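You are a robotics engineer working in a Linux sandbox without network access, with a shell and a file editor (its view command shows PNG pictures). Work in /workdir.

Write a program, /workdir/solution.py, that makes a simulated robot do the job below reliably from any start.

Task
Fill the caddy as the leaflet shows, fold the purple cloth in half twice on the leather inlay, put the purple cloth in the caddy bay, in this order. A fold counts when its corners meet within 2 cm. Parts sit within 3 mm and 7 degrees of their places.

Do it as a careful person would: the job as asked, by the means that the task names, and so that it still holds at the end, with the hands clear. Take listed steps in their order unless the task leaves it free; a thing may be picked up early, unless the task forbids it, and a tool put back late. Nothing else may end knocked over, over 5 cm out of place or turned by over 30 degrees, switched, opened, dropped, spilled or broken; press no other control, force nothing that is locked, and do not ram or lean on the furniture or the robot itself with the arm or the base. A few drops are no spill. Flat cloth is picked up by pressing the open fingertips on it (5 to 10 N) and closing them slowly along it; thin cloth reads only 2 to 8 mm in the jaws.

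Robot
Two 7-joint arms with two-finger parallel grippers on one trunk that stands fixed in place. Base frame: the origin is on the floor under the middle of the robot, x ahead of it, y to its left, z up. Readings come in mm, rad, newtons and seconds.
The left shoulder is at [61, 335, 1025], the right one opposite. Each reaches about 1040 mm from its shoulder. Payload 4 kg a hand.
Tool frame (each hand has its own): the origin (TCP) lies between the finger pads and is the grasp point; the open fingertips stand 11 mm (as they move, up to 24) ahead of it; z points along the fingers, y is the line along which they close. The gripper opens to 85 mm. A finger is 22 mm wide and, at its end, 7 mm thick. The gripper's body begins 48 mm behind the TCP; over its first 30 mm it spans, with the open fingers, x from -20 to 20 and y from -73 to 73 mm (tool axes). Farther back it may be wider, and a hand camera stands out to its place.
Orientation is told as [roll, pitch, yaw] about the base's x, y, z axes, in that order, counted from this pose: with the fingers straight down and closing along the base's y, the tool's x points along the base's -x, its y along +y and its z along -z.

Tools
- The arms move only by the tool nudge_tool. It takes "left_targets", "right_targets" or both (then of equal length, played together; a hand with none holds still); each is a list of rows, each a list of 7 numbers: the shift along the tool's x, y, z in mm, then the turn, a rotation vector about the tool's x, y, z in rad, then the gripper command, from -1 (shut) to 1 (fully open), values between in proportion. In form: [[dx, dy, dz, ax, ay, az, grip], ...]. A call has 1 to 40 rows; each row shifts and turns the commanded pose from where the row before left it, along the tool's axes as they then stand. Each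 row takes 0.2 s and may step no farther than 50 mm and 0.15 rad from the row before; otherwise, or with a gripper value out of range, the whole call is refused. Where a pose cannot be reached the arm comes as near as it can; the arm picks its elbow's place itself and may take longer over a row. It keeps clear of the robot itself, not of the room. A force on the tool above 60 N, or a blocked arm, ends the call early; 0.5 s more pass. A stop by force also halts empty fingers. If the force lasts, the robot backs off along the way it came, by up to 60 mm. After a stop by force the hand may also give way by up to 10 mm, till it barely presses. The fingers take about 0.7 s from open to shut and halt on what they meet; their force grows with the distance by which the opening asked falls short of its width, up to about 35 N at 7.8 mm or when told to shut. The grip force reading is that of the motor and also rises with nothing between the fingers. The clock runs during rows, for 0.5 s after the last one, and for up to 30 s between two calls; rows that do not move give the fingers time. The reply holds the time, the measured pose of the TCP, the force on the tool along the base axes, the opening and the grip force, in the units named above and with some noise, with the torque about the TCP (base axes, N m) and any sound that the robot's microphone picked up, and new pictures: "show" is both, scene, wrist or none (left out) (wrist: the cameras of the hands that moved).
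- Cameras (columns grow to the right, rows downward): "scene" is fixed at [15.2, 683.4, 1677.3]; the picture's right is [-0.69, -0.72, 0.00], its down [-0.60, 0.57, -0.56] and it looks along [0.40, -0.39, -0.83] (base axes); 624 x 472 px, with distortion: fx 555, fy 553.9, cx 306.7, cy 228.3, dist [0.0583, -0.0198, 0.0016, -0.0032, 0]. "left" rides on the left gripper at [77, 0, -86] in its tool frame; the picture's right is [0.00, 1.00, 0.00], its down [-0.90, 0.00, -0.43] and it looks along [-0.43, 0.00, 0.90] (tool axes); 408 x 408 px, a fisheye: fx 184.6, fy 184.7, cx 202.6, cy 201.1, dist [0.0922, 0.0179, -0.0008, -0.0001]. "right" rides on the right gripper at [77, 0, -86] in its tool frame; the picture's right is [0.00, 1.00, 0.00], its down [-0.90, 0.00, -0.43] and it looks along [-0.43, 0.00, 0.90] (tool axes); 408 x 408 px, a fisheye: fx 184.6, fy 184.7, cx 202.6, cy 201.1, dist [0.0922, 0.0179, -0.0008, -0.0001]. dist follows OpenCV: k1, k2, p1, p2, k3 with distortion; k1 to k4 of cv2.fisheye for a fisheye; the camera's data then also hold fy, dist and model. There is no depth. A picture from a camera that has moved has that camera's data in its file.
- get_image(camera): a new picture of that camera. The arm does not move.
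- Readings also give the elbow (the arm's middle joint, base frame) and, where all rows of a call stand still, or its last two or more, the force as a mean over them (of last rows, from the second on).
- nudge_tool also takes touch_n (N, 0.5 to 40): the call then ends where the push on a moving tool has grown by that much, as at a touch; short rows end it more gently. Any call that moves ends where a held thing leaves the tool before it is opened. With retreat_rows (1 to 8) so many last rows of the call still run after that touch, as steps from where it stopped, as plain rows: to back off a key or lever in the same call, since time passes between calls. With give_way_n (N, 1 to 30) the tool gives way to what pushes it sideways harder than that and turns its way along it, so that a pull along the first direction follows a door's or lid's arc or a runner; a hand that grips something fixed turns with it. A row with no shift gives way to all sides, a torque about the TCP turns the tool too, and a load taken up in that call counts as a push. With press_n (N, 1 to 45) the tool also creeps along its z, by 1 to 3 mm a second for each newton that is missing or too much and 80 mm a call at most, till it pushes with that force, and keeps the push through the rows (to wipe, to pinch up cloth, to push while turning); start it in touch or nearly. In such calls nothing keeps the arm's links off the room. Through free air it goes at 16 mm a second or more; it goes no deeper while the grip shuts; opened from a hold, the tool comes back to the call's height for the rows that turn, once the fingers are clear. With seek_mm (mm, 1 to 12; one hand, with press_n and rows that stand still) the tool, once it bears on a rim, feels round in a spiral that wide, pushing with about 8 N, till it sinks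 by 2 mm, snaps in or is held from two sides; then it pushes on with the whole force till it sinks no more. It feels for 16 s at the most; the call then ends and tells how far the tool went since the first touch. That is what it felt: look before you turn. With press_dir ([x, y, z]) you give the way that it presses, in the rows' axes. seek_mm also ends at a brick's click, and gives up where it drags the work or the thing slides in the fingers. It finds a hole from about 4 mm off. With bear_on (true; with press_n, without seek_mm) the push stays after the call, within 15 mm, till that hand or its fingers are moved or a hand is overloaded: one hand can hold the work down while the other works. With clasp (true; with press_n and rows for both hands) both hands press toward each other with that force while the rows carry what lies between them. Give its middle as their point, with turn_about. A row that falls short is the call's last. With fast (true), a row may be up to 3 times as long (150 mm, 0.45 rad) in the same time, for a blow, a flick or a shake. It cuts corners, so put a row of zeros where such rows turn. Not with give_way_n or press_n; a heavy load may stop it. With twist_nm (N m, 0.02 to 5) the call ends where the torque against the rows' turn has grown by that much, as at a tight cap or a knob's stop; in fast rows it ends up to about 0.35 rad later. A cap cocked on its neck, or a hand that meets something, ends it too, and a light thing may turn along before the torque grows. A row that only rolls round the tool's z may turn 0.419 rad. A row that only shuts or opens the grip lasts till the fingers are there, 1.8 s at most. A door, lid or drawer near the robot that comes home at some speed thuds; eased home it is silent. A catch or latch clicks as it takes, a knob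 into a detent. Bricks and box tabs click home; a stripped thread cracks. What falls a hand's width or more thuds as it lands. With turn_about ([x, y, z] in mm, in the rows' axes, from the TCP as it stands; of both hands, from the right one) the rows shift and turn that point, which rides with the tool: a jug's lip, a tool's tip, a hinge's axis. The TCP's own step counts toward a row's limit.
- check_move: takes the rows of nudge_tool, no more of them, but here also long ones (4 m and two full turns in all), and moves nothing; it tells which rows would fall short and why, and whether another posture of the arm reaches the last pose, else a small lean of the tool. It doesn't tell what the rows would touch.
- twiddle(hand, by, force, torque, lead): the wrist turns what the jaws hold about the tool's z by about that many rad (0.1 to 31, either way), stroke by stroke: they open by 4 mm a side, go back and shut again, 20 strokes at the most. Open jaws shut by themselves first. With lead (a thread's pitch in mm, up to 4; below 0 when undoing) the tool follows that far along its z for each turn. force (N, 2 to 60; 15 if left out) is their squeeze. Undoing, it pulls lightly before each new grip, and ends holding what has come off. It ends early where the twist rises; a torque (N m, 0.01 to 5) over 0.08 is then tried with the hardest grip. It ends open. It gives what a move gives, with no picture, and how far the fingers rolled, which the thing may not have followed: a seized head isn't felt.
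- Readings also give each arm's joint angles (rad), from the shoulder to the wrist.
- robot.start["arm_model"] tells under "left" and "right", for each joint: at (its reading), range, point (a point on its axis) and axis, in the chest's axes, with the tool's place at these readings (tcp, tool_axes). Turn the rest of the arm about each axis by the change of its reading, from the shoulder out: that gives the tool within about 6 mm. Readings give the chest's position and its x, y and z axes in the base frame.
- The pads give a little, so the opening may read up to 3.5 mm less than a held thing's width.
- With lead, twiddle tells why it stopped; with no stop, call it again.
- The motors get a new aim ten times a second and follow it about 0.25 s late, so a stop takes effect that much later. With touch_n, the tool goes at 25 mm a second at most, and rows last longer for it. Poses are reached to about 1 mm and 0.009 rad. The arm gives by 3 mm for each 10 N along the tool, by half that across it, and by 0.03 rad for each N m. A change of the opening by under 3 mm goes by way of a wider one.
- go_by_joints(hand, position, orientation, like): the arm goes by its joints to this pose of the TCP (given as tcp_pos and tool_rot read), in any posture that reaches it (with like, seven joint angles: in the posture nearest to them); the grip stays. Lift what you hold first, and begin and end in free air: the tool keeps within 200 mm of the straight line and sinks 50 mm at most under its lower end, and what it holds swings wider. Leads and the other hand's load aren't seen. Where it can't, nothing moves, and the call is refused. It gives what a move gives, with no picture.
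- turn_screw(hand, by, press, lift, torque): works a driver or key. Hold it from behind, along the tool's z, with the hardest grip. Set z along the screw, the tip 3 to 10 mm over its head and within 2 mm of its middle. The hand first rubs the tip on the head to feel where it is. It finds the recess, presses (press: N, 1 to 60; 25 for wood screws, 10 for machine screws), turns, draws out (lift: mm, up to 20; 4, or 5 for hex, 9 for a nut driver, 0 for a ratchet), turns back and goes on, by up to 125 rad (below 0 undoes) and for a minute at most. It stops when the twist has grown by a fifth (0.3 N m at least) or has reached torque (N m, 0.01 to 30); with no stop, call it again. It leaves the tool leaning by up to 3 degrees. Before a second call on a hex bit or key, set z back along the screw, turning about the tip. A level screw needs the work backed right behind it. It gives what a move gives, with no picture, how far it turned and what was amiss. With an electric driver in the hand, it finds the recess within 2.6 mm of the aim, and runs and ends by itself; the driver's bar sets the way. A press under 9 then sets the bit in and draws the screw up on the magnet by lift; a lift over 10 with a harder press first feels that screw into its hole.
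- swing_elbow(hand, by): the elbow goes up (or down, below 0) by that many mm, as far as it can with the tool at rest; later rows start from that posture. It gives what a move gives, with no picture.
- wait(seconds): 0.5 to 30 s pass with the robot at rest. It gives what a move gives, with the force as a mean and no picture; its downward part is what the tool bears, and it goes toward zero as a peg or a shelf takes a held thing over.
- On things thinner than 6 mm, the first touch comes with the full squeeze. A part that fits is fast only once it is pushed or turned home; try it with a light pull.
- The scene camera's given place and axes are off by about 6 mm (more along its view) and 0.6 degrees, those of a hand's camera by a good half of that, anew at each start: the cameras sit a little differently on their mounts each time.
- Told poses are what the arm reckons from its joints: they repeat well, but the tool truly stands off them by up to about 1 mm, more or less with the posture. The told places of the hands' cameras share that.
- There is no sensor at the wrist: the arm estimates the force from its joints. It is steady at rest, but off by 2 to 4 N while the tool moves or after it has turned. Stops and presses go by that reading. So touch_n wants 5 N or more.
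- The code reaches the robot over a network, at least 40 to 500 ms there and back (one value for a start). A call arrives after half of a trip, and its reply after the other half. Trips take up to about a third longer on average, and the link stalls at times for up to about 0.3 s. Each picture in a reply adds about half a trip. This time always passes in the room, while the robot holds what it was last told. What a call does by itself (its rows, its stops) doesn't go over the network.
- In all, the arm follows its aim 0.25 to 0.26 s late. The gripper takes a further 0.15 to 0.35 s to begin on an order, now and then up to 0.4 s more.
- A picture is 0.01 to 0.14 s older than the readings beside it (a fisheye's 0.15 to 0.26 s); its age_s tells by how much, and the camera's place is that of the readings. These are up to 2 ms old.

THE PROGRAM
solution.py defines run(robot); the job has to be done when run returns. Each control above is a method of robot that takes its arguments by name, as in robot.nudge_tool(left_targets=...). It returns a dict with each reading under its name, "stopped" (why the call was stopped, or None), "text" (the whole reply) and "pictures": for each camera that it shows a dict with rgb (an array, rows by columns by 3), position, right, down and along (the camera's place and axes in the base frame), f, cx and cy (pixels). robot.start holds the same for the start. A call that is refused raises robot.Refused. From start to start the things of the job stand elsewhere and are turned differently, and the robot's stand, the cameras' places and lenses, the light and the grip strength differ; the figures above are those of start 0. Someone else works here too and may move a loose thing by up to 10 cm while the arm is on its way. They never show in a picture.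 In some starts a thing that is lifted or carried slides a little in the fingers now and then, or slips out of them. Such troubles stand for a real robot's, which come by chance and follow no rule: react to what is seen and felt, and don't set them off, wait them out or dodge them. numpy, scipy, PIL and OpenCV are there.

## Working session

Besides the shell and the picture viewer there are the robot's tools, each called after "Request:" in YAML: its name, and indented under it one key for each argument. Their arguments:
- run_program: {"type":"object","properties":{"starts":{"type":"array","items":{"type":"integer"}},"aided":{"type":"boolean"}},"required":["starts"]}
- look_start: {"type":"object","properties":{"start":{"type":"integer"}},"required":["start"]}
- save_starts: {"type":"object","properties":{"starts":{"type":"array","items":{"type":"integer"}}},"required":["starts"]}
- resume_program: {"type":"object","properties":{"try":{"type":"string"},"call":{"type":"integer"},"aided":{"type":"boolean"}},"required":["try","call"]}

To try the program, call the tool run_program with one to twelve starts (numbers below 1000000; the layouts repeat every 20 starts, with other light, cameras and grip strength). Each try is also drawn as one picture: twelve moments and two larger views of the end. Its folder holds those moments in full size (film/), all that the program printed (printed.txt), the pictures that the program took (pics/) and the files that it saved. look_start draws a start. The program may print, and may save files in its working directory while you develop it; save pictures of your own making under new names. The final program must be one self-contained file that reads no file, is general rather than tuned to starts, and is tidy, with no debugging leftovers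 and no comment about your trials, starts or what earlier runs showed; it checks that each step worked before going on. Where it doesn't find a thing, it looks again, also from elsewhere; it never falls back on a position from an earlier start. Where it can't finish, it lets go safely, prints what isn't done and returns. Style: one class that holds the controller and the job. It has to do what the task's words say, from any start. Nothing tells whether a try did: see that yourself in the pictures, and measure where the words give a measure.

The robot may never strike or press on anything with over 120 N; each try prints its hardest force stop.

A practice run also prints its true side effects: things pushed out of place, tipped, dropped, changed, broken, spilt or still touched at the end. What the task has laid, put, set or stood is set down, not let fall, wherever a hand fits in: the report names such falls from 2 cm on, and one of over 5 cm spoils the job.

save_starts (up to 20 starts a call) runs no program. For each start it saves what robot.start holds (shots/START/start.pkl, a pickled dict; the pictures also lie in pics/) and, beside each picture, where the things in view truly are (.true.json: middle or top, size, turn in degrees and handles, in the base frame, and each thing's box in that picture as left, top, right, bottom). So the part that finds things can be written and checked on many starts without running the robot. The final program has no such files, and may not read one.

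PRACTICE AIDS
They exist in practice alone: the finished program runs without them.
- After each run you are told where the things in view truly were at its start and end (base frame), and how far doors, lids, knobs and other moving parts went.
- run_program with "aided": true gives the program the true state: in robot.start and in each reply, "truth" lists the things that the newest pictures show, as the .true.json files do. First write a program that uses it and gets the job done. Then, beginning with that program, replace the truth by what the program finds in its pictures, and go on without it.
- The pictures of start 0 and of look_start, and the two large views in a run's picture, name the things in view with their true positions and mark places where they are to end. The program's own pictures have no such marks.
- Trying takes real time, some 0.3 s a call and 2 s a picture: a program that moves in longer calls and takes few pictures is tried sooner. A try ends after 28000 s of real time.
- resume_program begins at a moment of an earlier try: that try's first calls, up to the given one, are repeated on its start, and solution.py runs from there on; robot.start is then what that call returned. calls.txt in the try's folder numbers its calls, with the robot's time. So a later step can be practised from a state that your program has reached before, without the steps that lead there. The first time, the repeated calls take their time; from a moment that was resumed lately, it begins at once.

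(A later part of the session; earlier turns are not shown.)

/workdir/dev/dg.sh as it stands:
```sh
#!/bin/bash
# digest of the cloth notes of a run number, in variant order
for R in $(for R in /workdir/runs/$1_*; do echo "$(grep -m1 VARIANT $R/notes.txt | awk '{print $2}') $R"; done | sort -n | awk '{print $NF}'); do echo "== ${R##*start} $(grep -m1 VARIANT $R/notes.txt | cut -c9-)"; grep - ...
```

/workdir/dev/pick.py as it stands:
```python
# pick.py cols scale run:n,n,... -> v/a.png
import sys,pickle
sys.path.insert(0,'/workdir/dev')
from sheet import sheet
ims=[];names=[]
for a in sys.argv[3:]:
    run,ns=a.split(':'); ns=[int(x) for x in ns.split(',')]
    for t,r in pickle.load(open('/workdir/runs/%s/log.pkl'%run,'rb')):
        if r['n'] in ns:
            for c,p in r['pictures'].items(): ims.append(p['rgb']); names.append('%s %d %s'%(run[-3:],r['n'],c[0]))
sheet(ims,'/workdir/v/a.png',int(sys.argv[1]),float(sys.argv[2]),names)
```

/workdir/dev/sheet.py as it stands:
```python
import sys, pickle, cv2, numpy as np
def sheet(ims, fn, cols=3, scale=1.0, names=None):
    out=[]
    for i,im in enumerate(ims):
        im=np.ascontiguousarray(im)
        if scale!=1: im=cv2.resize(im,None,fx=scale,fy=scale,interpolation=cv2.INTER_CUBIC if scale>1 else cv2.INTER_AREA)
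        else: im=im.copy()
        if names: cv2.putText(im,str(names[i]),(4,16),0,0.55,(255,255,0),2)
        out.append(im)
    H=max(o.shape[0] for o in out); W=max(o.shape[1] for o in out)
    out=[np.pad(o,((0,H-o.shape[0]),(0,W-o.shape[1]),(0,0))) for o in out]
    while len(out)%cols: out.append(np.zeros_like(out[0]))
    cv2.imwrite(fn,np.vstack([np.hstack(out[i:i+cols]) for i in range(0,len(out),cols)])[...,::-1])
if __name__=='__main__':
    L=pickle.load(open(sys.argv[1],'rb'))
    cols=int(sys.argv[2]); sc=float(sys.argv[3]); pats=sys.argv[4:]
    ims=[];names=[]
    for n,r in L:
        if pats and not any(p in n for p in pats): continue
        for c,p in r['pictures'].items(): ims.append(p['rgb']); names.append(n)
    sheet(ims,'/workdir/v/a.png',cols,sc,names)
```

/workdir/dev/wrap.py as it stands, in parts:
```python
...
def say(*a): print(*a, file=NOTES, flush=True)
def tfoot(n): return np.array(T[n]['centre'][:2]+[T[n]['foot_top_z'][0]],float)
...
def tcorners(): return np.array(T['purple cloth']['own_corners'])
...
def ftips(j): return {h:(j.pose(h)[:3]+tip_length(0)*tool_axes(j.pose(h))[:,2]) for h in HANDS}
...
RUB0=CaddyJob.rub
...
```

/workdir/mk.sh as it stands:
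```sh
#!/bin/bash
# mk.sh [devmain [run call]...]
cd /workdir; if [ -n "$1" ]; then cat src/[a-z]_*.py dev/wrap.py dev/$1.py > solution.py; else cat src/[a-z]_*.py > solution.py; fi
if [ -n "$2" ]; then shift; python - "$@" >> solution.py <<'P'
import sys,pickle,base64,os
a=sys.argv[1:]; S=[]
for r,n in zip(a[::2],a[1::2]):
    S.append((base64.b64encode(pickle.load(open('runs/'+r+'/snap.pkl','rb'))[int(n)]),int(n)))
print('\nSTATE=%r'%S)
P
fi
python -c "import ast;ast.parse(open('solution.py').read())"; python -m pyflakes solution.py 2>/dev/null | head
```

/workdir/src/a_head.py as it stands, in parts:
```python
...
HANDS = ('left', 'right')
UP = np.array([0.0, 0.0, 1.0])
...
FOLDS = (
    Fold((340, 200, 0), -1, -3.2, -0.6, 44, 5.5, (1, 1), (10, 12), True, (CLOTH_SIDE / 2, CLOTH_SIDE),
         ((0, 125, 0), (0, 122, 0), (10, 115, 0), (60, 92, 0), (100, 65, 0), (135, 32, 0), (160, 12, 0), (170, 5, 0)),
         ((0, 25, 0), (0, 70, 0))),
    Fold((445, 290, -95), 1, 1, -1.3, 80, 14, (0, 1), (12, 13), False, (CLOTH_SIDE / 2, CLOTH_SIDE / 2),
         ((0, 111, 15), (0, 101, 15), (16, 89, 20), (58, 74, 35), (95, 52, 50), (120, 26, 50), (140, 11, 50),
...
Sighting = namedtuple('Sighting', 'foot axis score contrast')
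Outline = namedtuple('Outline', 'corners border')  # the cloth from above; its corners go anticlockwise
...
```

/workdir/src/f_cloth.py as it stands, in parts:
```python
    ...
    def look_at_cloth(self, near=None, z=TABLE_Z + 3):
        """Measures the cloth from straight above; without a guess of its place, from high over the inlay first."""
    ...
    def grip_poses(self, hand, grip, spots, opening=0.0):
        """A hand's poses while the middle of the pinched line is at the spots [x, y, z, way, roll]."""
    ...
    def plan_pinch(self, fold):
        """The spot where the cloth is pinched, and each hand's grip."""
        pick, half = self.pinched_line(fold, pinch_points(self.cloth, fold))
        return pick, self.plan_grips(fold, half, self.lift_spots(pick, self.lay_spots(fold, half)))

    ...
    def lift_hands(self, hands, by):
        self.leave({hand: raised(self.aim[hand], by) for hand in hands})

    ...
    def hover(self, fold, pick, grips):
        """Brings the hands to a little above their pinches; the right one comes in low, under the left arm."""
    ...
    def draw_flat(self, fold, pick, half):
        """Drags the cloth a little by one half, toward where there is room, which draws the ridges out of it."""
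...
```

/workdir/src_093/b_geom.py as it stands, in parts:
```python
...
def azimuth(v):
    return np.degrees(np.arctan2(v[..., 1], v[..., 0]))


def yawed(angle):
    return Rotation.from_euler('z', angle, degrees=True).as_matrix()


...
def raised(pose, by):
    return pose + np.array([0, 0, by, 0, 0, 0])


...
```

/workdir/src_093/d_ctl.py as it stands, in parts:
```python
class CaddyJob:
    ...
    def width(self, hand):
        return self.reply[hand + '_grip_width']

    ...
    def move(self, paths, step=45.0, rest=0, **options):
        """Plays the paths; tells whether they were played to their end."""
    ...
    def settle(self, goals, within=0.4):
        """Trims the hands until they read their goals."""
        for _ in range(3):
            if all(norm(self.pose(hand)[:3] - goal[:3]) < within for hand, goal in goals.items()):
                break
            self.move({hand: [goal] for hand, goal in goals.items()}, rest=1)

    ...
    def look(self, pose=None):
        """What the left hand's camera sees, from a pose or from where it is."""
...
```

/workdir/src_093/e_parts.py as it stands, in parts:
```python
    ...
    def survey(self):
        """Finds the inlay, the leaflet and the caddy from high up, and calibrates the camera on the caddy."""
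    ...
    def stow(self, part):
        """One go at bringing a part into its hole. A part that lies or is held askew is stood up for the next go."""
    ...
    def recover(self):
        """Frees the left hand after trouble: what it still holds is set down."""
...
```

```bash
cd /workdir; ./dev/dg.sh 094 'TROUBLE|^cloth|drawn|pinched|top |c0 |cdown' | sed -E 's/ pk pinched [0-9]+//; s/ ac \[[-0-9 ]*\] d .*//; s/ z \[.*//' | awk '/^ top/{printf "%s",$0; next}{printf "\n%s",$0}'; grep -n "def obstacles" -A14 src/e_parts.py
```

```text
== 613 0 0,3,24,10 top 2 1.0
 w 2.1 2.1 al [-112 -105 109 104]
 drawn [[16, 19], [22, 19]] True
cloth 117 size [130 260] strip L [5 -3 -1] R [7 -2 0] top 32 0.5
 w 2.3 2.8 al [-92 89 90 -91]
cloth 142 size [129 130] SPREAD 14 al [-2 -2 7 -3] ac [1 -6 -3 7] top 28 0.26
 c0 152 w 4.4 al [-70 -68 -63 -73] ac [-35 -42 -41 -29]
 cdown 156 w 3.9 al [-69 -73 -65 -76] ac [-35 -34 -37 -25]
cloth 160 size [118 127] SPREAD 18 al [3 -5 7 -5] ac [-3 1 -5 8] top 35 0.23
== 606 1 2,None,24,10 top 2 1.0
 w 2.7 3.1 al [-101 -106 112 93]
 drawn [[26, 26], [16, 21]] False top 5 1.0
 w 1.6 2.3 al [-94 -106 112 106]
 drawn [[27, 16], [17, 19]] True top 5 1.0
 w 2.3 2.3 al [-102 -93 109 104]
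 drawn [[20, 19], [23, 23]] False top 4 1.0
 w 2.3 2.0 al [-105 -106 110 89]
 drawn [[18, 29], [16, 21]] False top 5 1.0
 w 2.0 3.9 al [-106 -104 112 102]
 drawn [[18, 19], [14, 20]] True
cloth 196 size [129 253] strip L [11 -1 -1] R [0 1 -3] top 24 0.53
 TROUBLE in plan_lay 201 the arms cannot lay the cloth down together
== 611 2 0,6,0,-10 top 2 1.0
 w 2.0 2.0 al [-111 -106 111 104]
 drawn [[16, 20], [15, 20]] True
cloth 94 size [128 257] strip L [8 -2 -1] R [4 -2 0] top 14 0.53
 w 2.3 3.2 al [-90 92 92 -88]
cloth 117 size [130 128] SPREAD 15 al [-2 -2 6 -2] ac [-2 -7 0 8] top 23 0.28
 c0 125 w 6.4 al [-50 -42 -40 -50] ac [-43 -37 -50 -43]
 cdown 129 w 3.5 al [-53 -55 -31 -51] ac [-43 -32 -57 -40]
cloth 135 size [122 134] SPREAD 30 al [-5 -7 15 -4] ac [-1 8 -12 5] top 40 0.23
== 604 3 2,3,24,-10 top 2 1.0
 w 2.0 2.0 al [-111 -104 111 104]
 drawn [[16, 20], [17, 19]] True top 16 0.99
 w 2.0 2.0 al [-108 -104 109 104]
 drawn [[19, 16], [1, 12]] True top 4 1.0
 w 2.0 2.0 al [-112 -106 110 103]
 drawn [[17, 17], [17, 15]] True
cloth 190 size [128 256] strip L [8 -5 -1] R [9 -3 0] top 14 0.53
 TROUBLE in plan_lay 195 the arms cannot lay the cloth down together
== 603 4 0,0,24,10 top 2 1.0
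 w 3.3 1.9 al [-108 -85 108 102]
 drawn [[20, 22], [34, 22]] False top 6 1.0
 w 2.2 4.4 al [-111 -87 109 103]
 drawn [[17, 18], [27, 20]] False top 7 1.0
 w 6.7 3.7 al [-110 -83 110 99] top 5 1.0
 w 2.2 2.2 al [-112 -84 109 94]
 drawn [[18, 22], [28, 20]] False top 6 1.0
 w 1.9 3.3 al [-110 -87 109 102]
 drawn [[17, 19], [24, 19]] True
cloth 188 size [139 252] strip L [5 11 -1] R [-24 -2 -1] top 22 0.53
 TROUBLE in plan_lay 193 the arms cannot lay the cloth down together
== 607 5 2,6,24,10 top 2 1.0
 w 2.1 2.1 al [-112 -105 112 104]
 drawn [[15, 20], [15, 19]] True top 4 1.0
 w 2.1 3.1 al [-106 -104 113 105]
 drawn [[19, 19], [17, 17]] True top 4 1.0
 w 2.3 2.3 al [-108 -106 112 104]
 drawn [[17, 19], [16, 18]] True
cloth 158 size [129 256] strip L [10 -3 -1] R [6 -1 -1] top 14 0.53
 TROUBLE in plan_lay 163 the arms cannot lay the cloth down together
== 602 6 0,3,0,-10 top 2 1.0
 w 2.0 3.1 al [-110 -104 112 103]
 drawn [[17, 20], [17, 18]] True
cloth 113 size [130 256] strip L [8 0 -1] R [1 1 -1] top 12 0.53
 w 3.9 3.5 al [-93 93 83 -88]
cloth 138 size [130 130] SPREAD 13 al [-5 -3 6 3] ac [3 -7 1 3] top 26 0.27
 c0 152 w 4.3 al [-54 -54 -45 -48] ac [-30 -36 -30 -30]
 cdown 156 w 4.3 al [-54 -55 -46 -47] ac [-30 -35 -29 -31]
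cloth 161 size [126 130] SPREAD 12 al [-4 -3 4 4] ac [2 -7 3 2] top 24 0.25
== 609 7 2,None,24,-10 top 2 1.0
 w 1.9 1.7 al [-109 -90 120 102]
 drawn [[18, 20], [26, 13]] True top 4 1.0
 w 1.9 1.9 al [-109 -93 113 104]
 drawn [[14, 21], [21, 16]] True top 4 1.0
 w 2.4 5.3 al [-106 -99 110 103]
 drawn [[20, 20], [20, 20]] True
cloth 188 size [129 249] strip L [25 6 0] R [1 7 -1] top 20 0.52
 w 4.3 7.9 al [-86 95 90 -96]
cloth 213 size [129 135] SPREAD 19 al [-6 1 4 1] ac [6 -11 -1 6] top 36 0.27
 c0 227 w 3.1 al [-56 -52 -38 -51] ac [-31 -38 -45 -33]
 cdown 231 w 3.1 al [-56 -53 -39 -50] ac [-31 -37 -44 -31]
cloth 235 size [121 129] SPREAD 20 al [-7 -2 11 -1] ac [4 -6 -5 7] top 33 0.24
== 605 8 0,6,36,10 top 2 1.0 top 30 0.92
 w 2.9 0.0 al [-112 -93 142 89] top 15 0.96
 w 1.9 0.0 al [-106 -111 117 100] top 21 0.98
 w 1.9 1.6 al [-108 -97 110 104]
 drawn [[18, 16], [22, 15]] True
cloth 144 size [128 254] strip L [10 -6 -1] R [11 -8 -1] top 17 0.52
 w 3.2 3.5 al [-84 85 97 -83]
cloth 170 size [133 140] SPREAD 30 al [6 3 6 -14] ac [2 -6 -9 13] top 27 0.28
 c0 184 w 3.5 al [-51 -49 -63 -81] ac [-41 -48 -46 -36]
 cdown 188 w 3.5 al [-54 -55 -39 -83] ac [-41 -46 -74 -32]
cloth 194 size [139 142] SPREAD 58 al [6 1 11 -19] ac [6 0 -28 22] top 40 0.26
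== 610 9 2,0,36,10 top 2 1.0
 w 2.5 2.1 al [-111 -106 111 105]
 drawn [[16, 21], [14, 21]] True top 4 1.0
 w 2.1 2.5 al [-106 -105 112 106]
 drawn [[18, 19], [14, 20]] True top 4 1.0
 w 2.1 2.1 al [-109 -105 110 106]
 drawn [[17, 18], [16, 20]] True
cloth 182 size [129 257] strip L [8 -3 -1] R [6 -2 0] top 13 0.52
 w 3.2 3.2 al [-92 92 92 -88]
cloth 208 size [141 128] SPREAD 26 al [0 0 3 -2] ac [-4 -14 6 12] top 41 0.27
 c0 218 w 4.0 al [-66 -49 -67 -73] ac [-53 -60 -44 -38]
 cdown 222 w 4.0 al [-75 -61 -71 -77] ac [-42 -49 -40 -30]
cloth 226 size [134 126] SPREAD 24 al [-2 3 2 -3] ac [-3 -11 3 11] top 47 0.26
== 601 10 0,3,12,-25 top 2 1.0
 w 2.4 1.9 al [-110 -104 111 103]
 drawn [[17, 20], [15, 20]] True
cloth 92 size [139 257] strip L [10 12 -1] R [-26 12 -1] top 15 0.54
 w 10.3 3.1 al [-75 107 91 -89]
cloth 119 size [152 129] SPREAD 56 al [-4 15 -5 -5] ac [-6 -23 29 0] top 31 0.28
 c0 127 w 6.0 al [-39 -32 -38 -37] ac [-45 -46 -19 -44]
 cdown 131 w 4.8 al [-39 -34 -34 -38] ac [-44 -48 -21 -43]
cloth 137 size [141 129] SPREAD 38 al [-4 10 -2 -4] ac [-5 -15 21 -2] top 33 0.27
== 600 11 2,3,12,-25 top 2 1.0
 TROUBLE in plan_lay 109 the arms cannot lay the cloth down together91:    def obstacles(self, but):
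92-        """Points on the leaflet and on all the parts but one."""
93-        loose = [hull_points(part, seen.foot, seen.axis) for part, seen in self.seen.items() if part != but]
94-        stowed = [hull_points(part, self.hole(part) - HOLE_DEPTH * UP) for part in PARTS if part not in self.waiting]
95-        return np.vstack([self.leaflet_points, *loose, *stowed])
96-
97-    def station(self, point, side):
98-        """An easy pose from which the camera sees a point from its left (1) or its right (-1)."""
99-        bearing = self.bearing('left', point)
100-        choices = np.array(list(product((120, 90, 60, 35), (0, -40, 40, -80, 80), range(-20, 60, 10))))
101-        poses = np.array([camera_over(point + 85 * toward(bearing + side * around), CLEAR_Z, [bearing + turn, tilt, 0])
102-                          for around, turn, tilt in choices])
103-        axes = tool_axes(poses)
104-        sight = (unit(point - poses[:, :3] - axes @ CAMERA_PLACE) * (axes @ CAMERA_TURN[:, 2])).sum(1)
105-        costs = self.awkwardness('left', poses, FULL_OPENING, self.leaflet_points, 40)
```

```bash
cd /workdir && for s in 601 603 606 609; do echo == $s; grep -E "pk pinched|hang|laid|lay " runs/094_start$s/notes.txt | sed -E 's/ +/ /g; s/\[ /[/g' | cut -c1-140 | head -9; done
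```

```text
== 601
 lay 69 [340. 200. 0.] lean [10, 10] half 114
 pk pinched 76 w 2.4 1.9 along [-110 -104 111 103] across [239 -11 -9 240] d 224 tz 2.5 2.6
 hang 79 w 1.9 1.9 al [10 5 -3 -2] ac [239 240 -9 -9] z [17 12 13 10]
 laid 81 w 1.9 1.9 al [-102 -111 -107 -109] ac [239 239 -11 -10] z [1 2 2 1]
 lay 98 [445. 320. -103.] lean [10, 10] half 53
 pk pinched 105 w 10.3 3.1 along [-75 107 91 -89] across [-24 33 -2 -14] d 104 tz 2.6 2.5
 hang 107 w 9.6 2.9 al [-5 -11 7 7] ac [-6 -21 38 -3] z [12 33 3 11]
 laid 109 w 9.6 3.1 al [-94 -74 -95 -95] ac [-8 -24 28 -3] z [1 2 1 1]
== 603
 lay 47 [340. 200. 0.] lean [10, 10] half 114
 pk pinched 52 w 3.3 1.9 along [-108 -85 108 102] across [233 -16 -12 237] d 221 tz 2.1 3.0
 lay 74 [340. 200. 0.] lean [10, 10] half 113
 pk pinched 82 w 2.2 4.4 along [-111 -87 109 103] across [231 -17 -14 235] d 219 tz 2.1 3.8
 lay 104 [340. 200. 0.] lean [10, 10] half 112
 pk pinched 112 w 6.7 3.7 along [-110 -83 110 99] across [232 -14 -13 236] d 217 tz 2.7 3.7
 lay 133 [340. 200. 0.] lean [10, 10] half 112
 pk pinched 141 w 2.2 2.2 along [-112 -84 109 94] across [231 -17 -12 237] d 217 tz 2.5 3.5
 lay 163 [340. 200. 0.] lean [10, 10] half 112
== 606
 lay 52 [340. 230.9 0. ] lean [10, 10] half 114
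 pk pinched 60 w 2.7 3.1 along [-101 -106 112 93] across [243 -7 -3 245] d 224 tz 4.6 1.9
 lay 82 [340. 229.1 0. ] lean [10, 10] half 112
 pk pinched 90 w 1.6 2.3 along [-94 -106 112 106] across [245 -6 -10 239] d 220 tz 2.5 2.2
 lay 112 [340. 228.8 0. ] lean [10, 10] half 112
 pk pinched 120 w 2.3 2.3 along [-102 -93 109 104] across [233 -17 -13 236] d 219 tz 2.3 2.8
 lay 142 [340. 229.5 0. ] lean [10, 10] half 113
 pk pinched 150 w 2.3 2.0 along [-105 -106 110 89] across [240 -9 -3 244] d 220 tz 2.1 2.3
 lay 173 [340. 229.4 0. ] lean [10, 10] half 112
== 609
 lay 108 [340. 200. 0.] lean [10, 10] half 114
 pk pinched 116 w 1.9 1.7 along [-109 -90 120 102] across [234 -16 2 250] d 224 tz 2.2 4.2
 lay 136 [340. 200. 0.] lean [10, 10] half 113
 pk pinched 144 w 1.9 1.9 along [-109 -93 113 104] across [232 -17 -8 242] d 222 tz 2.9 3.7
 lay 166 [340. 200. 0.] lean [10, 10] half 113
 pk pinched 174 w 2.4 5.3 along [-106 -99 110 103] across [235 -15 -10 239] d 221 tz 2.5 3.7
 hang 177 w 1.9 2.4 al [16 -2 -9 15] ac [237 233 -15 -9] z [20 16 27 14]
 laid 179 w 1.9 2.4 al [-88 -105 -92 -91] ac [236 232 -17 -12] z [1 2 2 1]
 lay 193 [445. 290. -87.] lean [10, 10] half 49
```

```bash
cd /workdir && python dev/pick.py 4 1.0 094_start603:52,82 094_start606:60 094_start601:76,81,92 094_start609:116
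```

```text
(no output)
```

View /workdir/v/a.png

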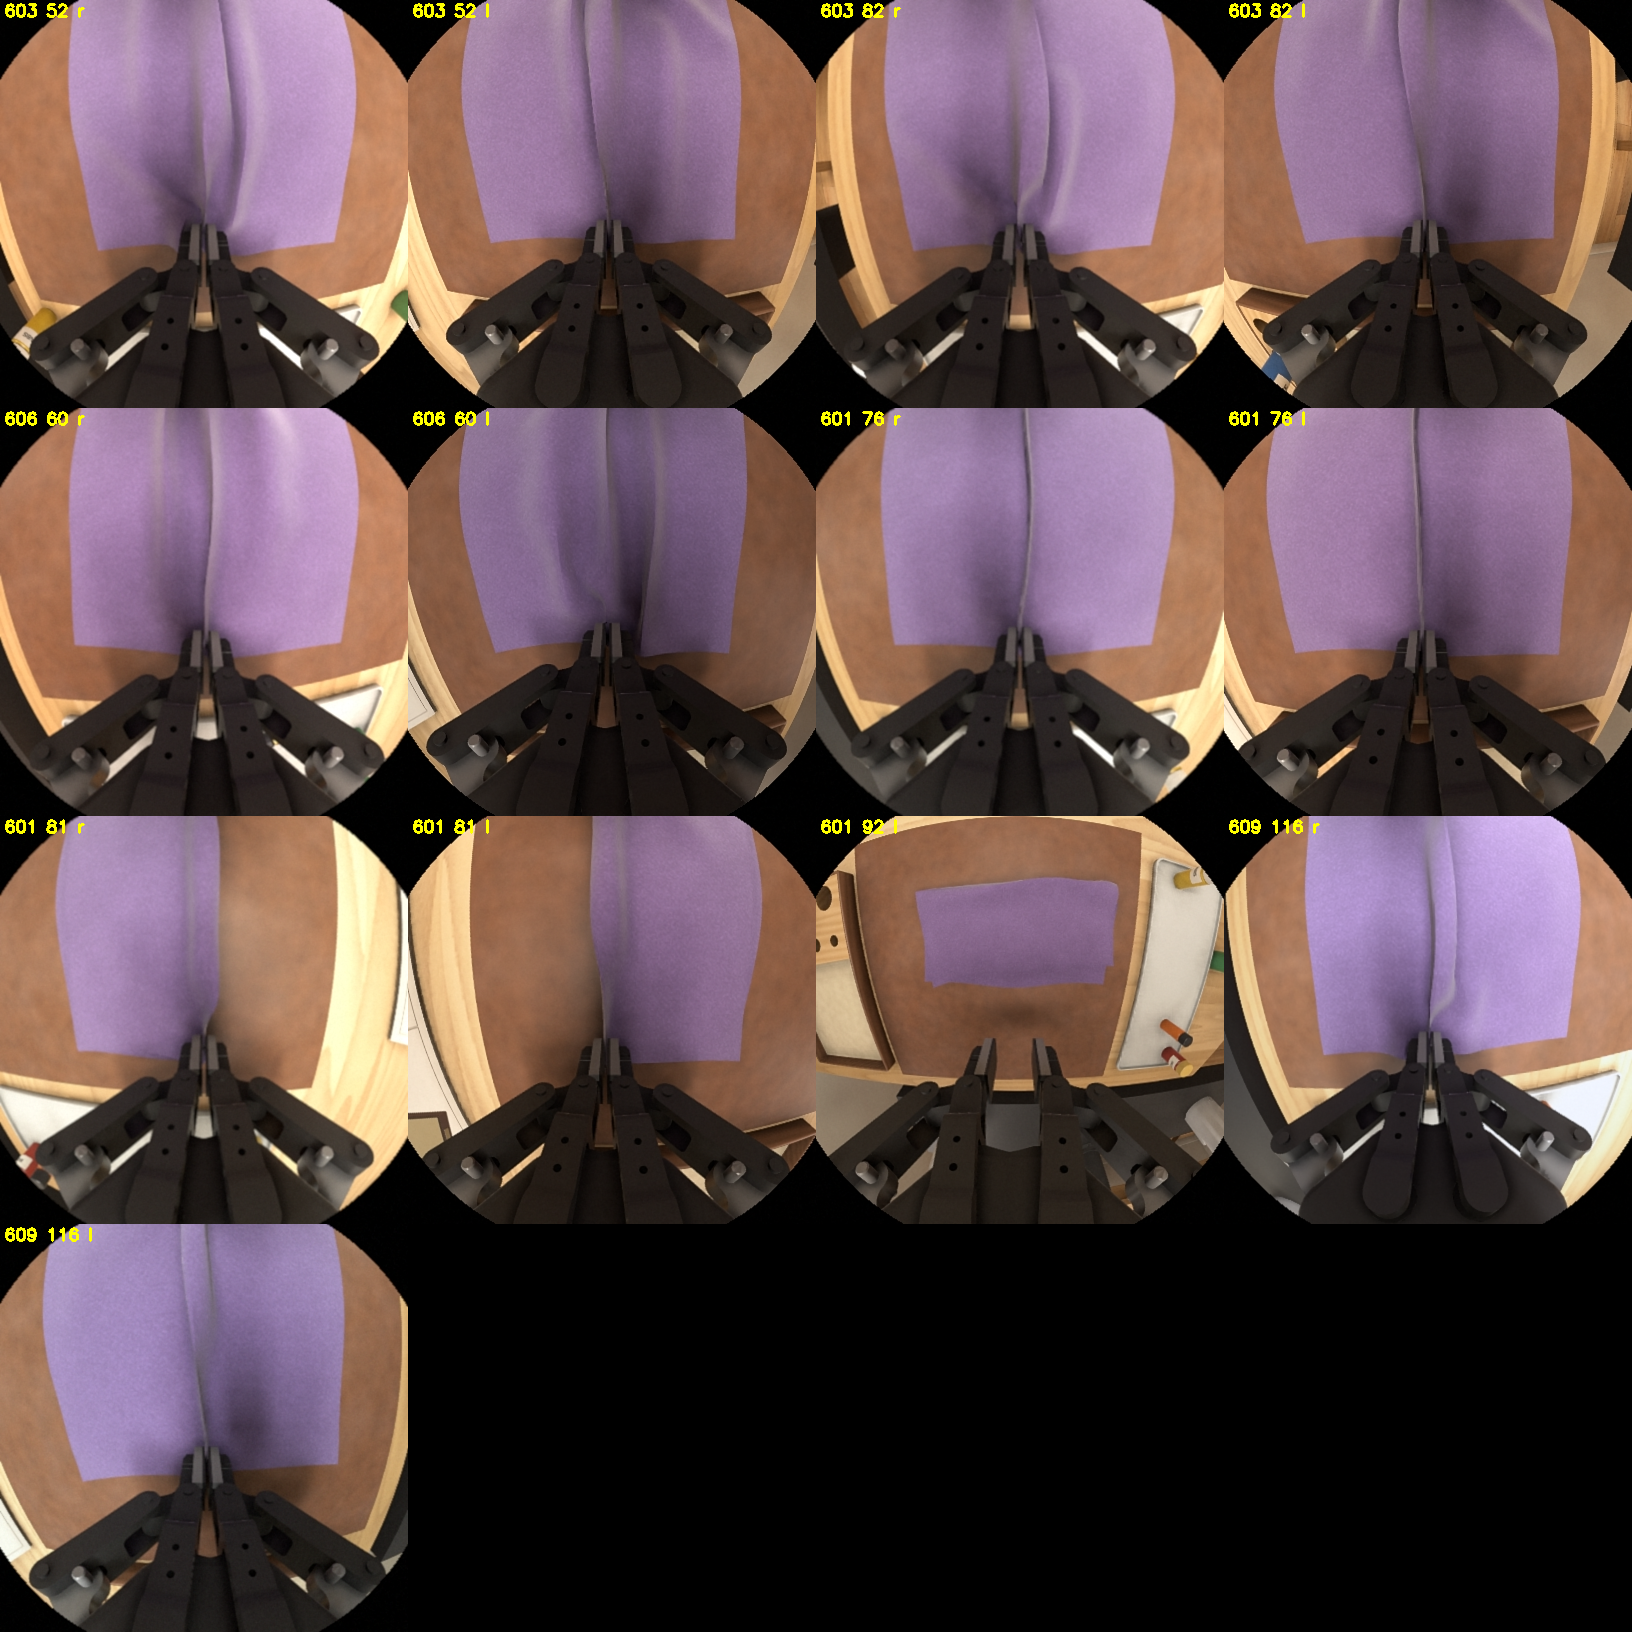

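```bash
cd /workdir && cat > dev/m32.py <<'E'
def main(j):
    rng=np.random.default_rng(int(abs(j.robot.start['pictures']['scene']['position'][0])*1000))
    j.survey()
    for _ in range(4):
        j.seen={p:Sighting(tfoot(p.name),UP,1.0,0.0) for p in j.waiting}
        try:
            for p in [p for p in j.waiting if tfoot(p.name)[1]-T['purple cloth']['centre'][1]>-205]: j.stow(p)
            break
        except Trouble: j.recover(); j.look([450,0,1060,0,25,0])
    j.look_at_cloth(); O=j.cloth; C0=tcorners()
    pick,G=j.plan_pinch(FOLDS[0]); j.hover(FOLDS[0],pick,G)
    n=12; pickv=lambda v: rng.permutation(np.resize(v,n))
    F,S,W,I,SH=pickv([6,9,12]),pickv([3.4,6,11]),pickv([32,44]),pickv([8,13]),pickv([-5.5,-3,-0.5])
    for f,s,w,ins,sh in zip(F,S,W,I,SH):
        j.move({'left':[j.aim['left']]},show='wrist'); C=tcorners(); top=T['purple cloth']['top_z']-740
        a,b=C0-C0.mean(0),C-C.mean(0); R=yawed(np.degrees(np.arctan2(np.cross(a,b)[:,2].sum(),(a*b).sum())))
        mv=lambda P:(P-C0.mean(0))@R.T+C.mean(0)*[1,1,0]+[0,0,C0.mean(0)[2]]
        j.cloth=Outline(mv(O.corners),mv(O.border))
        fold=FOLDS[0]._replace(opening=float(w),insets=(ins,ins+1),shift=sh)
        pick,G=j.plan_pinch(fold)
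        goals={h:j.grip_poses(h,g,pick,w)[0] for h,g in G.items()}
        j.move({h:[np.r_[raised(g,25),w],g] for h,g in goals.items()},step=20,rest=1); j.settle(goals)
        k=max(1,int(w/s)); rows=np.arange(-5,k+1)
        ok=j.move({h:[np.r_[j.aim[h],np.interp(r,(0,k),(w,0))] for r in rows] for h in HANDS},rest=3,press_n=float(f))
        fz=[j.reply[h+'_contact_force'][2] for h in HANDS]
        j.move({'left':[j.aim['left']]},show='wrist'); C=tcorners(); t=ftips(j); D=(C-t['right'])@yawed(azimuth(t['left']-t['right'])-90)
        say('DATA',f,s,w,ins,sh,int(ok),top,j.width('left'),j.width('right'),*D[:,0].round(1),*fz,*[round(t[h][2]-740,1) for h in HANDS],T['purple cloth']['top_z']-740)
        RUB0(j,dict.fromkeys(HANDS,w+10),4); j.lift_hands(HANDS,35); j.draw_flat(fold,pick,G['left'].across-15)
E
./mk.sh m32
```

```text
(no output)
```

Request:
run_program:
  starts: [603,606,609,270,301,332,273,386,227,221]
  aided: true

```text
start 603: the program ran to its end; ended at 474 s after 204 calls; force stops 0; side effects: none; picture: runs/095_start603/film.png
truly, at the start (base frame, mm): silver dip jar middle [530.0, -230.0, 765.0], turned -24.0 degrees; polish bottle middle [646.0, 100.0, 780.0], turned -132.0 degrees; rinse bottle middle [759.0, 2.0, 777.0], turned 112.0 degrees; rouge stick middle [450.0, -200.0, 769.0], turned 121.0 degrees; swab tube middle [333.0, 19.0, 772.0], turned 111.0 degrees; wax stick middle [527.0, -58.0, 774.0], turned 104.0 degrees; dusting brush middle [646.0, -16.0, 780.0], turned -81.0 degrees; purple cloth middle [522.0, 228.0, 740.0], its own corners [[394.0, 359.0, 741.0], [389.0, 110.0, 741.0], [642.0, 103.0, 740.0], [646.0, 352.0, 742.0]], 100% lying open; leather inlay top [520.0, 230.0, 740.0],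 turned -90.0 degrees; caddy bay top [459.0, 520.0, 745.0], turned -90.0 degrees; caddy middle [515.0, 520.0, 754.0], turned -90.0 degrees; grey goods tray middle [515.0, -45.0, 745.0], turned -90.0 degrees; silver care set leaflet middle [869.0, 289.0, 873.0], turned -104.0 degrees
truly, at the end (base frame, mm): silver dip jar middle [530.0, -230.0, 765.0], turned -24.0 degrees; polish bottle middle [640.0, 517.0, 785.0], turned -138.0 degrees; rinse bottle middle [759.0, 2.0, 777.0], turned 112.0 degrees; rouge stick middle [450.0, -200.0, 769.0], turned 121.0 degrees; swab tube middle [333.0, 19.0, 772.0], turned 111.0 degrees; wax stick middle [527.0, -58.0, 774.0], turned 104.0 degrees; dusting brush middle [646.0, -16.0, 780.0], turned -81.0 degrees; purple cloth middle [533.0, 261.0, 741.0], its own corners [[388.0, 371.0, 741.0], [427.0, 124.0, 741.0], [669.0, 155.0, 741.0], [635.0, 399.0, 742.0]], 100% lying open; leather inlay top [520.0, 230.0, 740.0], turned -90.0 degrees; caddy middle [515.0, 520.0, 754.0], turned -90.0 degrees; grey goods tray middle [515.0, -45.0, 745.0], turned -90.0 degrees; silver care set leaflet middle [869.0, 289.0, 873.0], turned -104.0 degrees; grey work board middle [650.0, 230.0, 536.0], turned -90.0 degrees; jig thumb nut middle [610.0, -5.0, 536.0], turned -90.0 degrees

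start 606: the program ran to its end; ended at 468 s after 200 calls; force stops 0; side effects: none; picture: runs/095_start606/film.png
truly, at the start (base frame, mm): silver dip jar middle [429.0, 116.0, 765.0], turned -97.0 degrees; polish bottle middle [512.0, -31.0, 784.0], turned -177.0 degrees; rinse bottle middle [608.0, -1.0, 781.0], turned 150.0 degrees; rouge stick middle [414.0, 27.0, 773.0], turned -170.0 degrees; swab tube middle [375.0, -144.0, 772.0], turned -132.0 degrees; wax stick middle [362.0, -48.0, 774.0], turned 126.0 degrees; dusting brush middle [469.0, 27.0, 780.0], turned 104.0 degrees; purple cloth middle [472.0, 252.0, 740.0], its own corners [[353.0, 390.0, 741.0], [333.0, 142.0, 741.0], [584.0, 118.0, 741.0], [604.0, 367.0, 742.0]], 100% lying open; leather inlay top [470.0, 280.0, 740.0], turned -90.0 degrees; caddy bay top [408.0, 570.0, 745.0], turned -90.0 degrees; caddy middle [465.0, 570.0, 754.0], turned -90.0 degrees; grey goods tray middle [465.0, 5.0, 745.0], turned -90.0 degrees
truly, at the end (base frame, mm): polish bottle middle [512.0, -31.0, 784.0], turned -177.0 degrees; rinse bottle middle [608.0, -1.0, 781.0], turned 150.0 degrees; rouge stick middle [416.0, 28.0, 773.0], turned -171.0 degrees; swab tube middle [375.0, -144.0, 772.0], turned -132.0 degrees; wax stick middle [362.0, -48.0, 774.0], turned 126.0 degrees; dusting brush middle [469.0, 27.0, 780.0], turned 103.0 degrees; purple cloth middle [426.0, 273.0, 741.0], its own corners [[297.0, 401.0, 741.0], [300.0, 154.0, 741.0], [545.0, 149.0, 741.0], [548.0, 397.0, 742.0]], 100% lying open; leather inlay top [470.0, 280.0, 740.0], turned -90.0 degrees; grey goods tray middle [465.0, 5.0, 745.0], turned -90.0 degrees; caddy middle [465.0, 570.0, 754.0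], turned -90.0 degrees

start 609: the program ran to its end; ended at 615 s after 270 calls; force stops 0; side effects: none; picture: runs/095_start609/film.png
truly, at the start (base frame, mm): silver dip jar middle [430.0, 55.0, 766.0], turned -124.0 degrees; polish bottle middle [585.0, 36.0, 780.0], turned -55.0 degrees; rinse bottle middle [410.0, -277.0, 777.0], turned 171.0 degrees; rouge stick middle [334.0, -119.0, 773.0], turned -28.0 degrees; swab tube middle [242.0, -19.0, 772.0], turned -53.0 degrees; wax stick middle [475.0, -51.0, 774.0], turned 131.0 degrees; dusting brush middle [242.0, -161.0, 776.0], turned -127.0 degrees; purple cloth middle [394.0, 142.0, 740.0], its own corners [[275.0, 281.0, 741.0], [255.0, 32.0, 741.0], [506.0, 10.0, 741.0], [526.0, 258.0, 742.0]], 100% lying open; leather inlay top [420.0, 180.0, 740.0], turned -90.0 degrees; caddy bay top [358.0, 470.0, 745.0], turned -90.0 degrees; grey goods tray middle [415.0, -95.0, 745.0], turned -90.0 degrees; caddy middle [415.0, 470.0, 754.0], turned -90.0 degrees; silver care set leaflet middle [738.0, 164.0, 873.0], turned -87.0 degrees
truly, at the end (base frame, mm): silver dip jar middle [538.0, 531.0, 770.0], turned -125.0 degrees; polish bottle middle [540.0, 467.0, 785.0], turned -129.0 degrees; rinse bottle middle [410.0, -277.0, 777.0], turned 171.0 degrees; rouge stick middle [334.0, -119.0, 773.0], turned -28.0 degrees; swab tube middle [481.0, 488.0, 777.0], turned -66.0 degrees; wax stick middle [480.0, 443.0, 775.0], turned -170.0 degrees; dusting brush middle [242.0, -161.0, 776.0], turned -127.0 degrees; purple cloth middle [441.0, 152.0, 741.0], its own corners [[355.0, 312.0, 741.0], [285.0, 74.0, 741.0], [522.0, 0.0, 741.0], [593.0, 235.0, 742.0]], 100%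 lying open; leather inlay top [420.0, 180.0, 740.0], turned -90.0 degrees; caddy bay top [358.0, 470.0, 745.0], turned -90.0 degrees; grey goods tray middle [415.0, -95.0, 745.0], turned -90.0 degrees; silver care set leaflet middle [738.0, 164.0, 873.0], turned -87.0 degrees; caddy middle [415.0, 470.0, 754.0], turned -90.0 degrees

start 270: the program ran to its end; ended at 607 s after 249 calls; force stops 0; side effects: none; picture: runs/095_start270/film.png
truly, at the start (base frame, mm): silver dip jar middle [321.0, -196.0, 765.0], turned 103.0 degrees; polish bottle middle [481.0, 4.0, 781.0], turned -25.0 degrees; rinse bottle middle [420.0, -127.0, 781.0], turned -12.0 degrees; rouge stick middle [607.0, 28.0, 770.0], turned 55.0 degrees; swab tube middle [591.0, -105.0, 776.0], turned 128.0 degrees; wax stick middle [678.0, -4.0, 770.0], turned 111.0 degrees; dusting brush middle [503.0, -149.0, 780.0], turned 77.0 degrees; purple cloth middle [580.0, 118.0, 740.0], its own corners [[426.0, 217.0, 741.0], [477.0, -27.0, 741.0], [725.0, 22.0, 741.0], [674.0, 266.0, 742.0]], 100% lying open; leather inlay top [520.0, 130.0, 740.0], turned -90.0 degrees; caddy bay top [458.0, 420.0, 745.0], turned -90.0 degrees; grey goods tray middle [515.0, -145.0, 745.0], turned -90.0 degrees; caddy middle [515.0, 420.0, 754.0], turned -90.0 degrees
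truly, at the end (base frame, mm): silver dip jar middle [321.0, -196.0, 765.0], turned 103.0 degrees; polish bottle middle [641.0, 417.0, 785.0], turned -24.0 degrees; rinse bottle middle [420.0, -127.0, 781.0], turned -12.0 degrees; rouge stick middle [580.0, 486.0, 774.0], turned 56.0 degrees; swab tube middle [591.0, -105.0, 776.0], turned 128.0 degrees; wax stick middle [581.0, 394.0, 775.0], turned 162.0 degrees; dusting brush middle [503.0, -149.0, 780.0], turned 77.0 degrees; purple cloth middle [476.0, 100.0, 741.0], its own corners [[301.0, 149.0, 741.0], [426.0, -64.0, 741.0], [641.0, 48.0, 741.0], [520.0, 265.0, 742.0]], 100% lying open; leather inlay top [520.0, 130.0, 740.0], turned -90.0 degrees; grey goods tray middle [515.0, -145.0, 745.0], turned -90.0 degrees; caddy middle [515.0, 420.0, 754.0], turned -90.0 degrees; silver care set leaflet middle [855.0, 158.0, 873.0], turned -88.0 degrees

start 301: the program ran to its end; ended at 564 s after 226 calls; force stops 0; side effects: none; picture: runs/095_start301/film.png
truly, at the start (base frame, mm): silver dip jar middle [315.0, 94.0, 765.0], turned -146.0 degrees; polish bottle middle [469.0, 126.0, 781.0], turned 57.0 degrees; rinse bottle middle [457.0, -129.0, 777.0], turned 115.0 degrees; rouge stick middle [281.0, -82.0, 773.0], turned -134.0 degrees; swab tube middle [557.0, -22.0, 776.0], turned 141.0 degrees; wax stick middle [341.0, -49.0, 774.0], turned -45.0 degrees; dusting brush middle [375.0, -237.0, 776.0], turned 149.0 degrees; purple cloth middle [422.0, 228.0, 740.0], its own corners [[294.0, 359.0, 741.0], [289.0, 110.0, 740.0], [542.0, 103.0, 741.0], [546.0, 352.0, 742.0]], 100% lying open; leather inlay top [420.0, 230.0, 740.0], turned -90.0 degrees; caddy bay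 top [359.0, 520.0, 745.0], turned -90.0 degrees; caddy middle [415.0, 520.0, 754.0], turned -90.0 degrees; grey goods tray middle [415.0, -44.0, 745.0], turned -90.0 degrees; silver care set leaflet middle [764.0, 305.0, 873.0], turned -85.0 degrees
truly, at the end (base frame, mm): silver dip jar middle [540.0, 580.0, 770.0], turned -155.0 degrees; polish bottle middle [541.0, 517.0, 785.0], turned -1.0 degrees; rinse bottle middle [457.0, -129.0, 777.0], turned 115.0 degrees; rouge stick middle [281.0, -82.0, 773.0], turned -134.0 degrees; swab tube middle [557.0, -22.0, 776.0], turned 141.0 degrees; wax stick middle [341.0, -49.0, 774.0], turned -45.0 degrees; dusting brush middle [375.0, -237.0, 776.0], turned 149.0 degrees; purple cloth middle [442.0, 231.0, 741.0], its own corners [[332.0, 375.0, 741.0], [303.0, 128.0, 741.0], [545.0, 95.0, 741.0], [578.0, 336.0, 741.0]], 100% lying open; leather inlay top [420.0, 230.0, 740.0], turned -90.0 degrees; caddy bay top [359.0, 520.0, 745.0], turned -90.0 degrees; grey goods tray middle [415.0, -44.0, 745.0], turned -90.0 degrees; caddy middle [415.0, 520.0, 754.0], turned -90.0 degrees; silver care set leaflet middle [764.0, 305.0, 873.0], turned -85.0 degrees

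start 332: the program ran to its end; ended at 550 s after 235 calls; force stops 0; side effects: none; picture: runs/095_start332/film.png
truly, at the start (base frame, mm): silver dip jar middle [344.0, 19.0, 766.0], turned -78.0 degrees; polish bottle middle [434.0, -270.0, 780.0], turned -139.0 degrees; rinse bottle middle [335.0, -274.0, 777.0], turned 49.0 degrees; rouge stick middle [345.0, -133.0, 773.0], turned -102.0 degrees; swab tube middle [592.0, -123.0, 772.0], turned 78.0 degrees; wax stick middle [577.0, 53.0, 770.0], turned -25.0 degrees; dusting brush middle [447.0, -137.0, 780.0], turned 149.0 degrees; purple cloth middle [434.0, 98.0, 740.0], its own corners [[315.0, 236.0, 741.0], [295.0, -12.0, 741.0], [546.0, -36.0, 741.0], [566.0, 213.0, 742.0]], 100% lying open; leather inlay top [420.0, 130.0, 740.0], turned -90.0 degrees; caddy bay top [358.0, 420.0, 745.0], turned -90.0 degrees; caddy middle [415.0, 420.0, 754.0], turned -90.0 degrees; grey goods tray middle [415.0, -145.0, 745.0], turned -90.0 degrees; silver care set leaflet middle [738.0, 167.0, 873.0], turned -96.0 degrees
truly, at the end (base frame, mm): silver dip jar middle [540.0, 480.0, 770.0], turned -70.0 degrees; polish bottle middle [434.0, -270.0, 780.0], turned -139.0 degrees; rinse bottle middle [335.0, -274.0, 777.0], turned 49.0 degrees; rouge stick middle [345.0, -133.0, 773.0], turned -102.0 degrees; wax stick middle [480.0, 394.0, 775.0], turned -77.0 degrees; dusting brush middle [474.0, -127.0, 753.0], turned 111.0 degrees; purple cloth middle [417.0, 106.0, 741.0], its own corners [[294.0, 241.0, 741.0], [284.0, -9.0, 741.0], [532.0, -21.0, 741.0], [544.0, 224.0, 742.0]], 100% lying open; leather inlay top [420.0, 130.0, 740.0], turned -90.0 degrees; caddy bay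 top [358.0, 420.0, 745.0], turned -90.0 degrees; grey goods tray middle [415.0, -145.0, 745.0], turned -90.0 degrees; caddy middle [415.0, 420.0, 754.0], turned -90.0 degrees; silver care set leaflet middle [738.0, 167.0, 873.0], turned -96.0 degrees

start 273: the program ran to its end; ended at 532 s after 237 calls; force stops 0; side effects: none; picture: runs/095_start273/film.png
truly, at the start (base frame, mm): silver dip jar middle [680.0, -125.0, 769.0], turned -64.0 degrees; polish bottle middle [631.0, 55.0, 781.0], turned 125.0 degrees; rinse bottle middle [483.0, -107.0, 781.0], turned -26.0 degrees; rouge stick middle [540.0, 14.0, 770.0], turned -177.0 degrees; swab tube middle [478.0, -269.0, 772.0], turned -116.0 degrees; wax stick middle [524.0, -43.0, 770.0], turned -87.0 degrees; dusting brush middle [588.0, -163.0, 780.0], turned 57.0 degrees; purple cloth middle [572.0, 128.0, 740.0], its own corners [[444.0, 259.0, 741.0], [439.0, 10.0, 741.0], [692.0, 3.0, 741.0], [696.0, 252.0, 742.0]], 100% lying open; leather inlay top [570.0, 130.0, 740.0], turned -90.0 degrees; caddy bay top [509.0, 420.0, 745.0], turned -90.0 degrees; grey goods tray middle [565.0, -145.0, 745.0], turned -90.0 degrees; caddy middle [565.0, 420.0, 754.0], turned -90.0 degrees
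truly, at the end (base frame, mm): silver dip jar middle [679.0, -121.0, 769.0], turned -66.0 degrees; polish bottle middle [690.0, 417.0, 785.0], turned 127.0 degrees; rinse bottle middle [390.0, 28.0, 756.0], turned 148.0 degrees; rouge stick middle [632.0, 485.0, 774.0], turned -129.0 degrees; swab tube middle [478.0, -269.0, 772.0], turned -116.0 degrees; wax stick middle [631.0, 393.0, 775.0], turned -102.0 degrees; dusting brush middle [586.0, -156.0, 780.0], turned 55.0 degrees; purple cloth middle [561.0, 141.0, 741.0], its own corners [[411.0, 244.0, 741.0], [458.0, 2.0, 741.0], [700.0, 39.0, 741.0], [657.0, 285.0, 742.0]], 100% lying open; leather inlay top [570.0, 130.0, 740.0], turned -90.0 degrees; grey goods tray middle [564.0, -137.0, 745.0], turned -92.0 degrees; caddy middle [565.0, 420.0, 754.0], turned -90.0 degrees; silver care set leaflet middle [897.0, 182.0, 873.0], turned -75.0 degrees

start 386: the program ran to its end; ended at 552 s after 205 calls; force stops 0; side effects: none; picture: runs/095_start386/film.png
truly, at the start (base frame, mm): silver dip jar middle [429.0, 116.0, 765.0], turned -97.0 degrees; polish bottle middle [512.0, -31.0, 784.0], turned -177.0 degrees; rinse bottle middle [608.0, -1.0, 781.0], turned 150.0 degrees; rouge stick middle [414.0, 27.0, 773.0], turned -170.0 degrees; swab tube middle [375.0, -144.0, 772.0], turned -132.0 degrees; wax stick middle [362.0, -48.0, 774.0], turned 126.0 degrees; dusting brush middle [469.0, 27.0, 780.0], turned 104.0 degrees; purple cloth middle [472.0, 252.0, 740.0], its own corners [[353.0, 390.0, 741.0], [333.0, 142.0, 741.0], [584.0, 118.0, 741.0], [604.0, 367.0, 742.0]], 100% lying open; leather inlay top [470.0, 280.0, 740.0], turned -90.0 degrees; caddy bay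 top [408.0, 570.0, 745.0], turned -90.0 degrees; caddy middle [465.0, 570.0, 754.0], turned -90.0 degrees
truly, at the end (base frame, mm): silver dip jar middle [589.0, 630.0, 770.0], turned -98.0 degrees; polish bottle middle [512.0, -31.0, 784.0], turned -177.0 degrees; rinse bottle middle [608.0, -1.0, 781.0], turned 150.0 degrees; rouge stick middle [416.0, 28.0, 773.0], turned -173.0 degrees; swab tube middle [375.0, -144.0, 772.0], turned -132.0 degrees; wax stick middle [362.0, -48.0, 774.0], turned 126.0 degrees; dusting brush middle [507.0, 39.0, 753.0], turned 107.0 degrees; purple cloth middle [457.0, 266.0, 741.0], its own corners [[302.0, 359.0, 741.0], [362.0, 121.0, 741.0], [605.0, 176.0, 741.0], [542.0, 414.0, 742.0]], 100% lying open; leather inlay top [470.0, 280.0, 740.0], turned -90.0 degrees; caddy bay top [408.0, 570.0, 745.0], turned -90.0 degrees; caddy middle [465.0, 570.0, 754.0], turned -90.0 degrees; grey goods tray middle [465.0, 5.0, 745.0], turned -90.0 degrees; silver care set leaflet middle [803.0, 250.0, 873.0], turned -89.0 degrees

start 227: the program ran to its end; ended at 593 s after 223 calls; force stops 0; side effects: none; picture: runs/095_start227/film.png
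truly, at the start (base frame, mm): silver dip jar middle [546.0, 80.0, 765.0], turned 39.0 degrees; polish bottle middle [414.0, -145.0, 780.0], turned 62.0 degrees; rinse bottle middle [444.0, -1.0, 781.0], turned -11.0 degrees; rouge stick middle [530.0, -163.0, 769.0], turned -5.0 degrees; swab tube middle [344.0, 130.0, 772.0], turned -26.0 degrees; wax stick middle [320.0, -91.0, 770.0], turned -119.0 degrees; dusting brush middle [717.0, 20.0, 776.0], turned 35.0 degrees; purple cloth middle [583.0, 235.0, 740.0], its own corners [[432.0, 338.0, 741.0], [476.0, 93.0, 741.0], [725.0, 135.0, 741.0], [681.0, 380.0, 742.0]], 100% lying open; leather inlay top [520.0, 230.0, 740.0], turned -90.0 degrees; caddy bay top [459.0, 520.0, 745.0], turned -90.0 degrees; caddy middle [515.0, 520.0, 754.0], turned -90.0 degrees; grey goods tray middle [515.0, -45.0, 745.0], turned -90.0 degrees
truly, at the end (base frame, mm): silver dip jar middle [639.0, 580.0, 770.0], turned 45.0 degrees; polish bottle middle [414.0, -145.0, 780.0], turned 62.0 degrees; rinse bottle middle [364.0, 156.0, 756.0], turned 131.0 degrees; rouge stick middle [530.0, -163.0, 769.0], turned -5.0 degrees; swab tube middle [581.0, 538.0, 777.0], turned -5.0 degrees; wax stick middle [320.0, -91.0, 770.0], turned -119.0 degrees; purple cloth middle [481.0, 215.0, 742.0], its own corners [[314.0, 236.0, 741.0], [464.0, 46.0, 741.0], [646.0, 205.0, 741.0], [474.0, 382.0, 742.0]], 95% lying open; leather inlay top [520.0, 230.0, 740.0], turned -90.0 degrees; caddy bay top [459.0, 520.0, 745.0], turned -90.0 degrees; caddy middle [515.0, 520.0, 754.0], turned -90.0 degrees; grey goods tray middle [515.0, -44.0, 745.0], turned -90.0 degrees; silver care set leaflet middle [862.0, 253.0, 873.0], turned -91.0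 degrees

start 221: the program ran to its end; ended at 527 s after 222 calls; force stops 0; side effects: none; picture: runs/095_start221/film.png
truly, at the start (base frame, mm): silver dip jar middle [315.0, 94.0, 765.0], turned -146.0 degrees; polish bottle middle [469.0, 126.0, 781.0], turned 57.0 degrees; rinse bottle middle [457.0, -129.0, 777.0], turned 115.0 degrees; rouge stick middle [281.0, -82.0, 773.0], turned -134.0 degrees; swab tube middle [557.0, -22.0, 776.0], turned 141.0 degrees; wax stick middle [341.0, -49.0, 774.0], turned -45.0 degrees; dusting brush middle [375.0, -237.0, 776.0], turned 149.0 degrees; purple cloth middle [422.0, 228.0, 740.0], its own corners [[294.0, 359.0, 741.0], [289.0, 110.0, 740.0], [542.0, 103.0, 741.0], [546.0, 352.0, 742.0]], 100% lying open; leather inlay top [420.0, 230.0, 740.0], turned -90.0 degrees; caddy bay top [359.0, 520.0, 745.0], turned -90.0 degrees; grey goods tray middle [415.0, -44.0, 745.0], turned -90.0 degrees; caddy middle [415.0, 520.0, 754.0], turned -90.0 degrees; silver care set leaflet middle [764.0, 305.0, 873.0], turned -85.0 degrees
truly, at the end (base frame, mm): silver dip jar middle [540.0, 579.0, 770.0], turned -151.0 degrees; polish bottle middle [540.0, 517.0, 785.0], turned 0.0 degrees; rinse bottle middle [457.0, -129.0, 777.0], turned 115.0 degrees; rouge stick middle [281.0, -82.0, 773.0], turned -134.0 degrees; swab tube middle [557.0, -22.0, 776.0], turned 141.0 degrees; purple cloth middle [391.0, 211.0, 741.0], its own corners [[309.0, 372.0, 741.0], [233.0, 140.0, 741.0], [467.0, 56.0, 741.0], [540.0, 294.0, 742.0]], 100% lying open; leather inlay top [420.0, 230.0, 740.0], turned -90.0 degrees; caddy bay top [359.0, 520.0, 745.0], turned -90.0 degrees; caddy middle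 [415.0, 520.0, 754.0], turned -90.0 degrees; grey goods tray middle [415.0, -44.0, 745.0], turned -90.0 degrees; silver care set leaflet middle [764.0, 305.0, 873.0], turned -85.0 degrees
```

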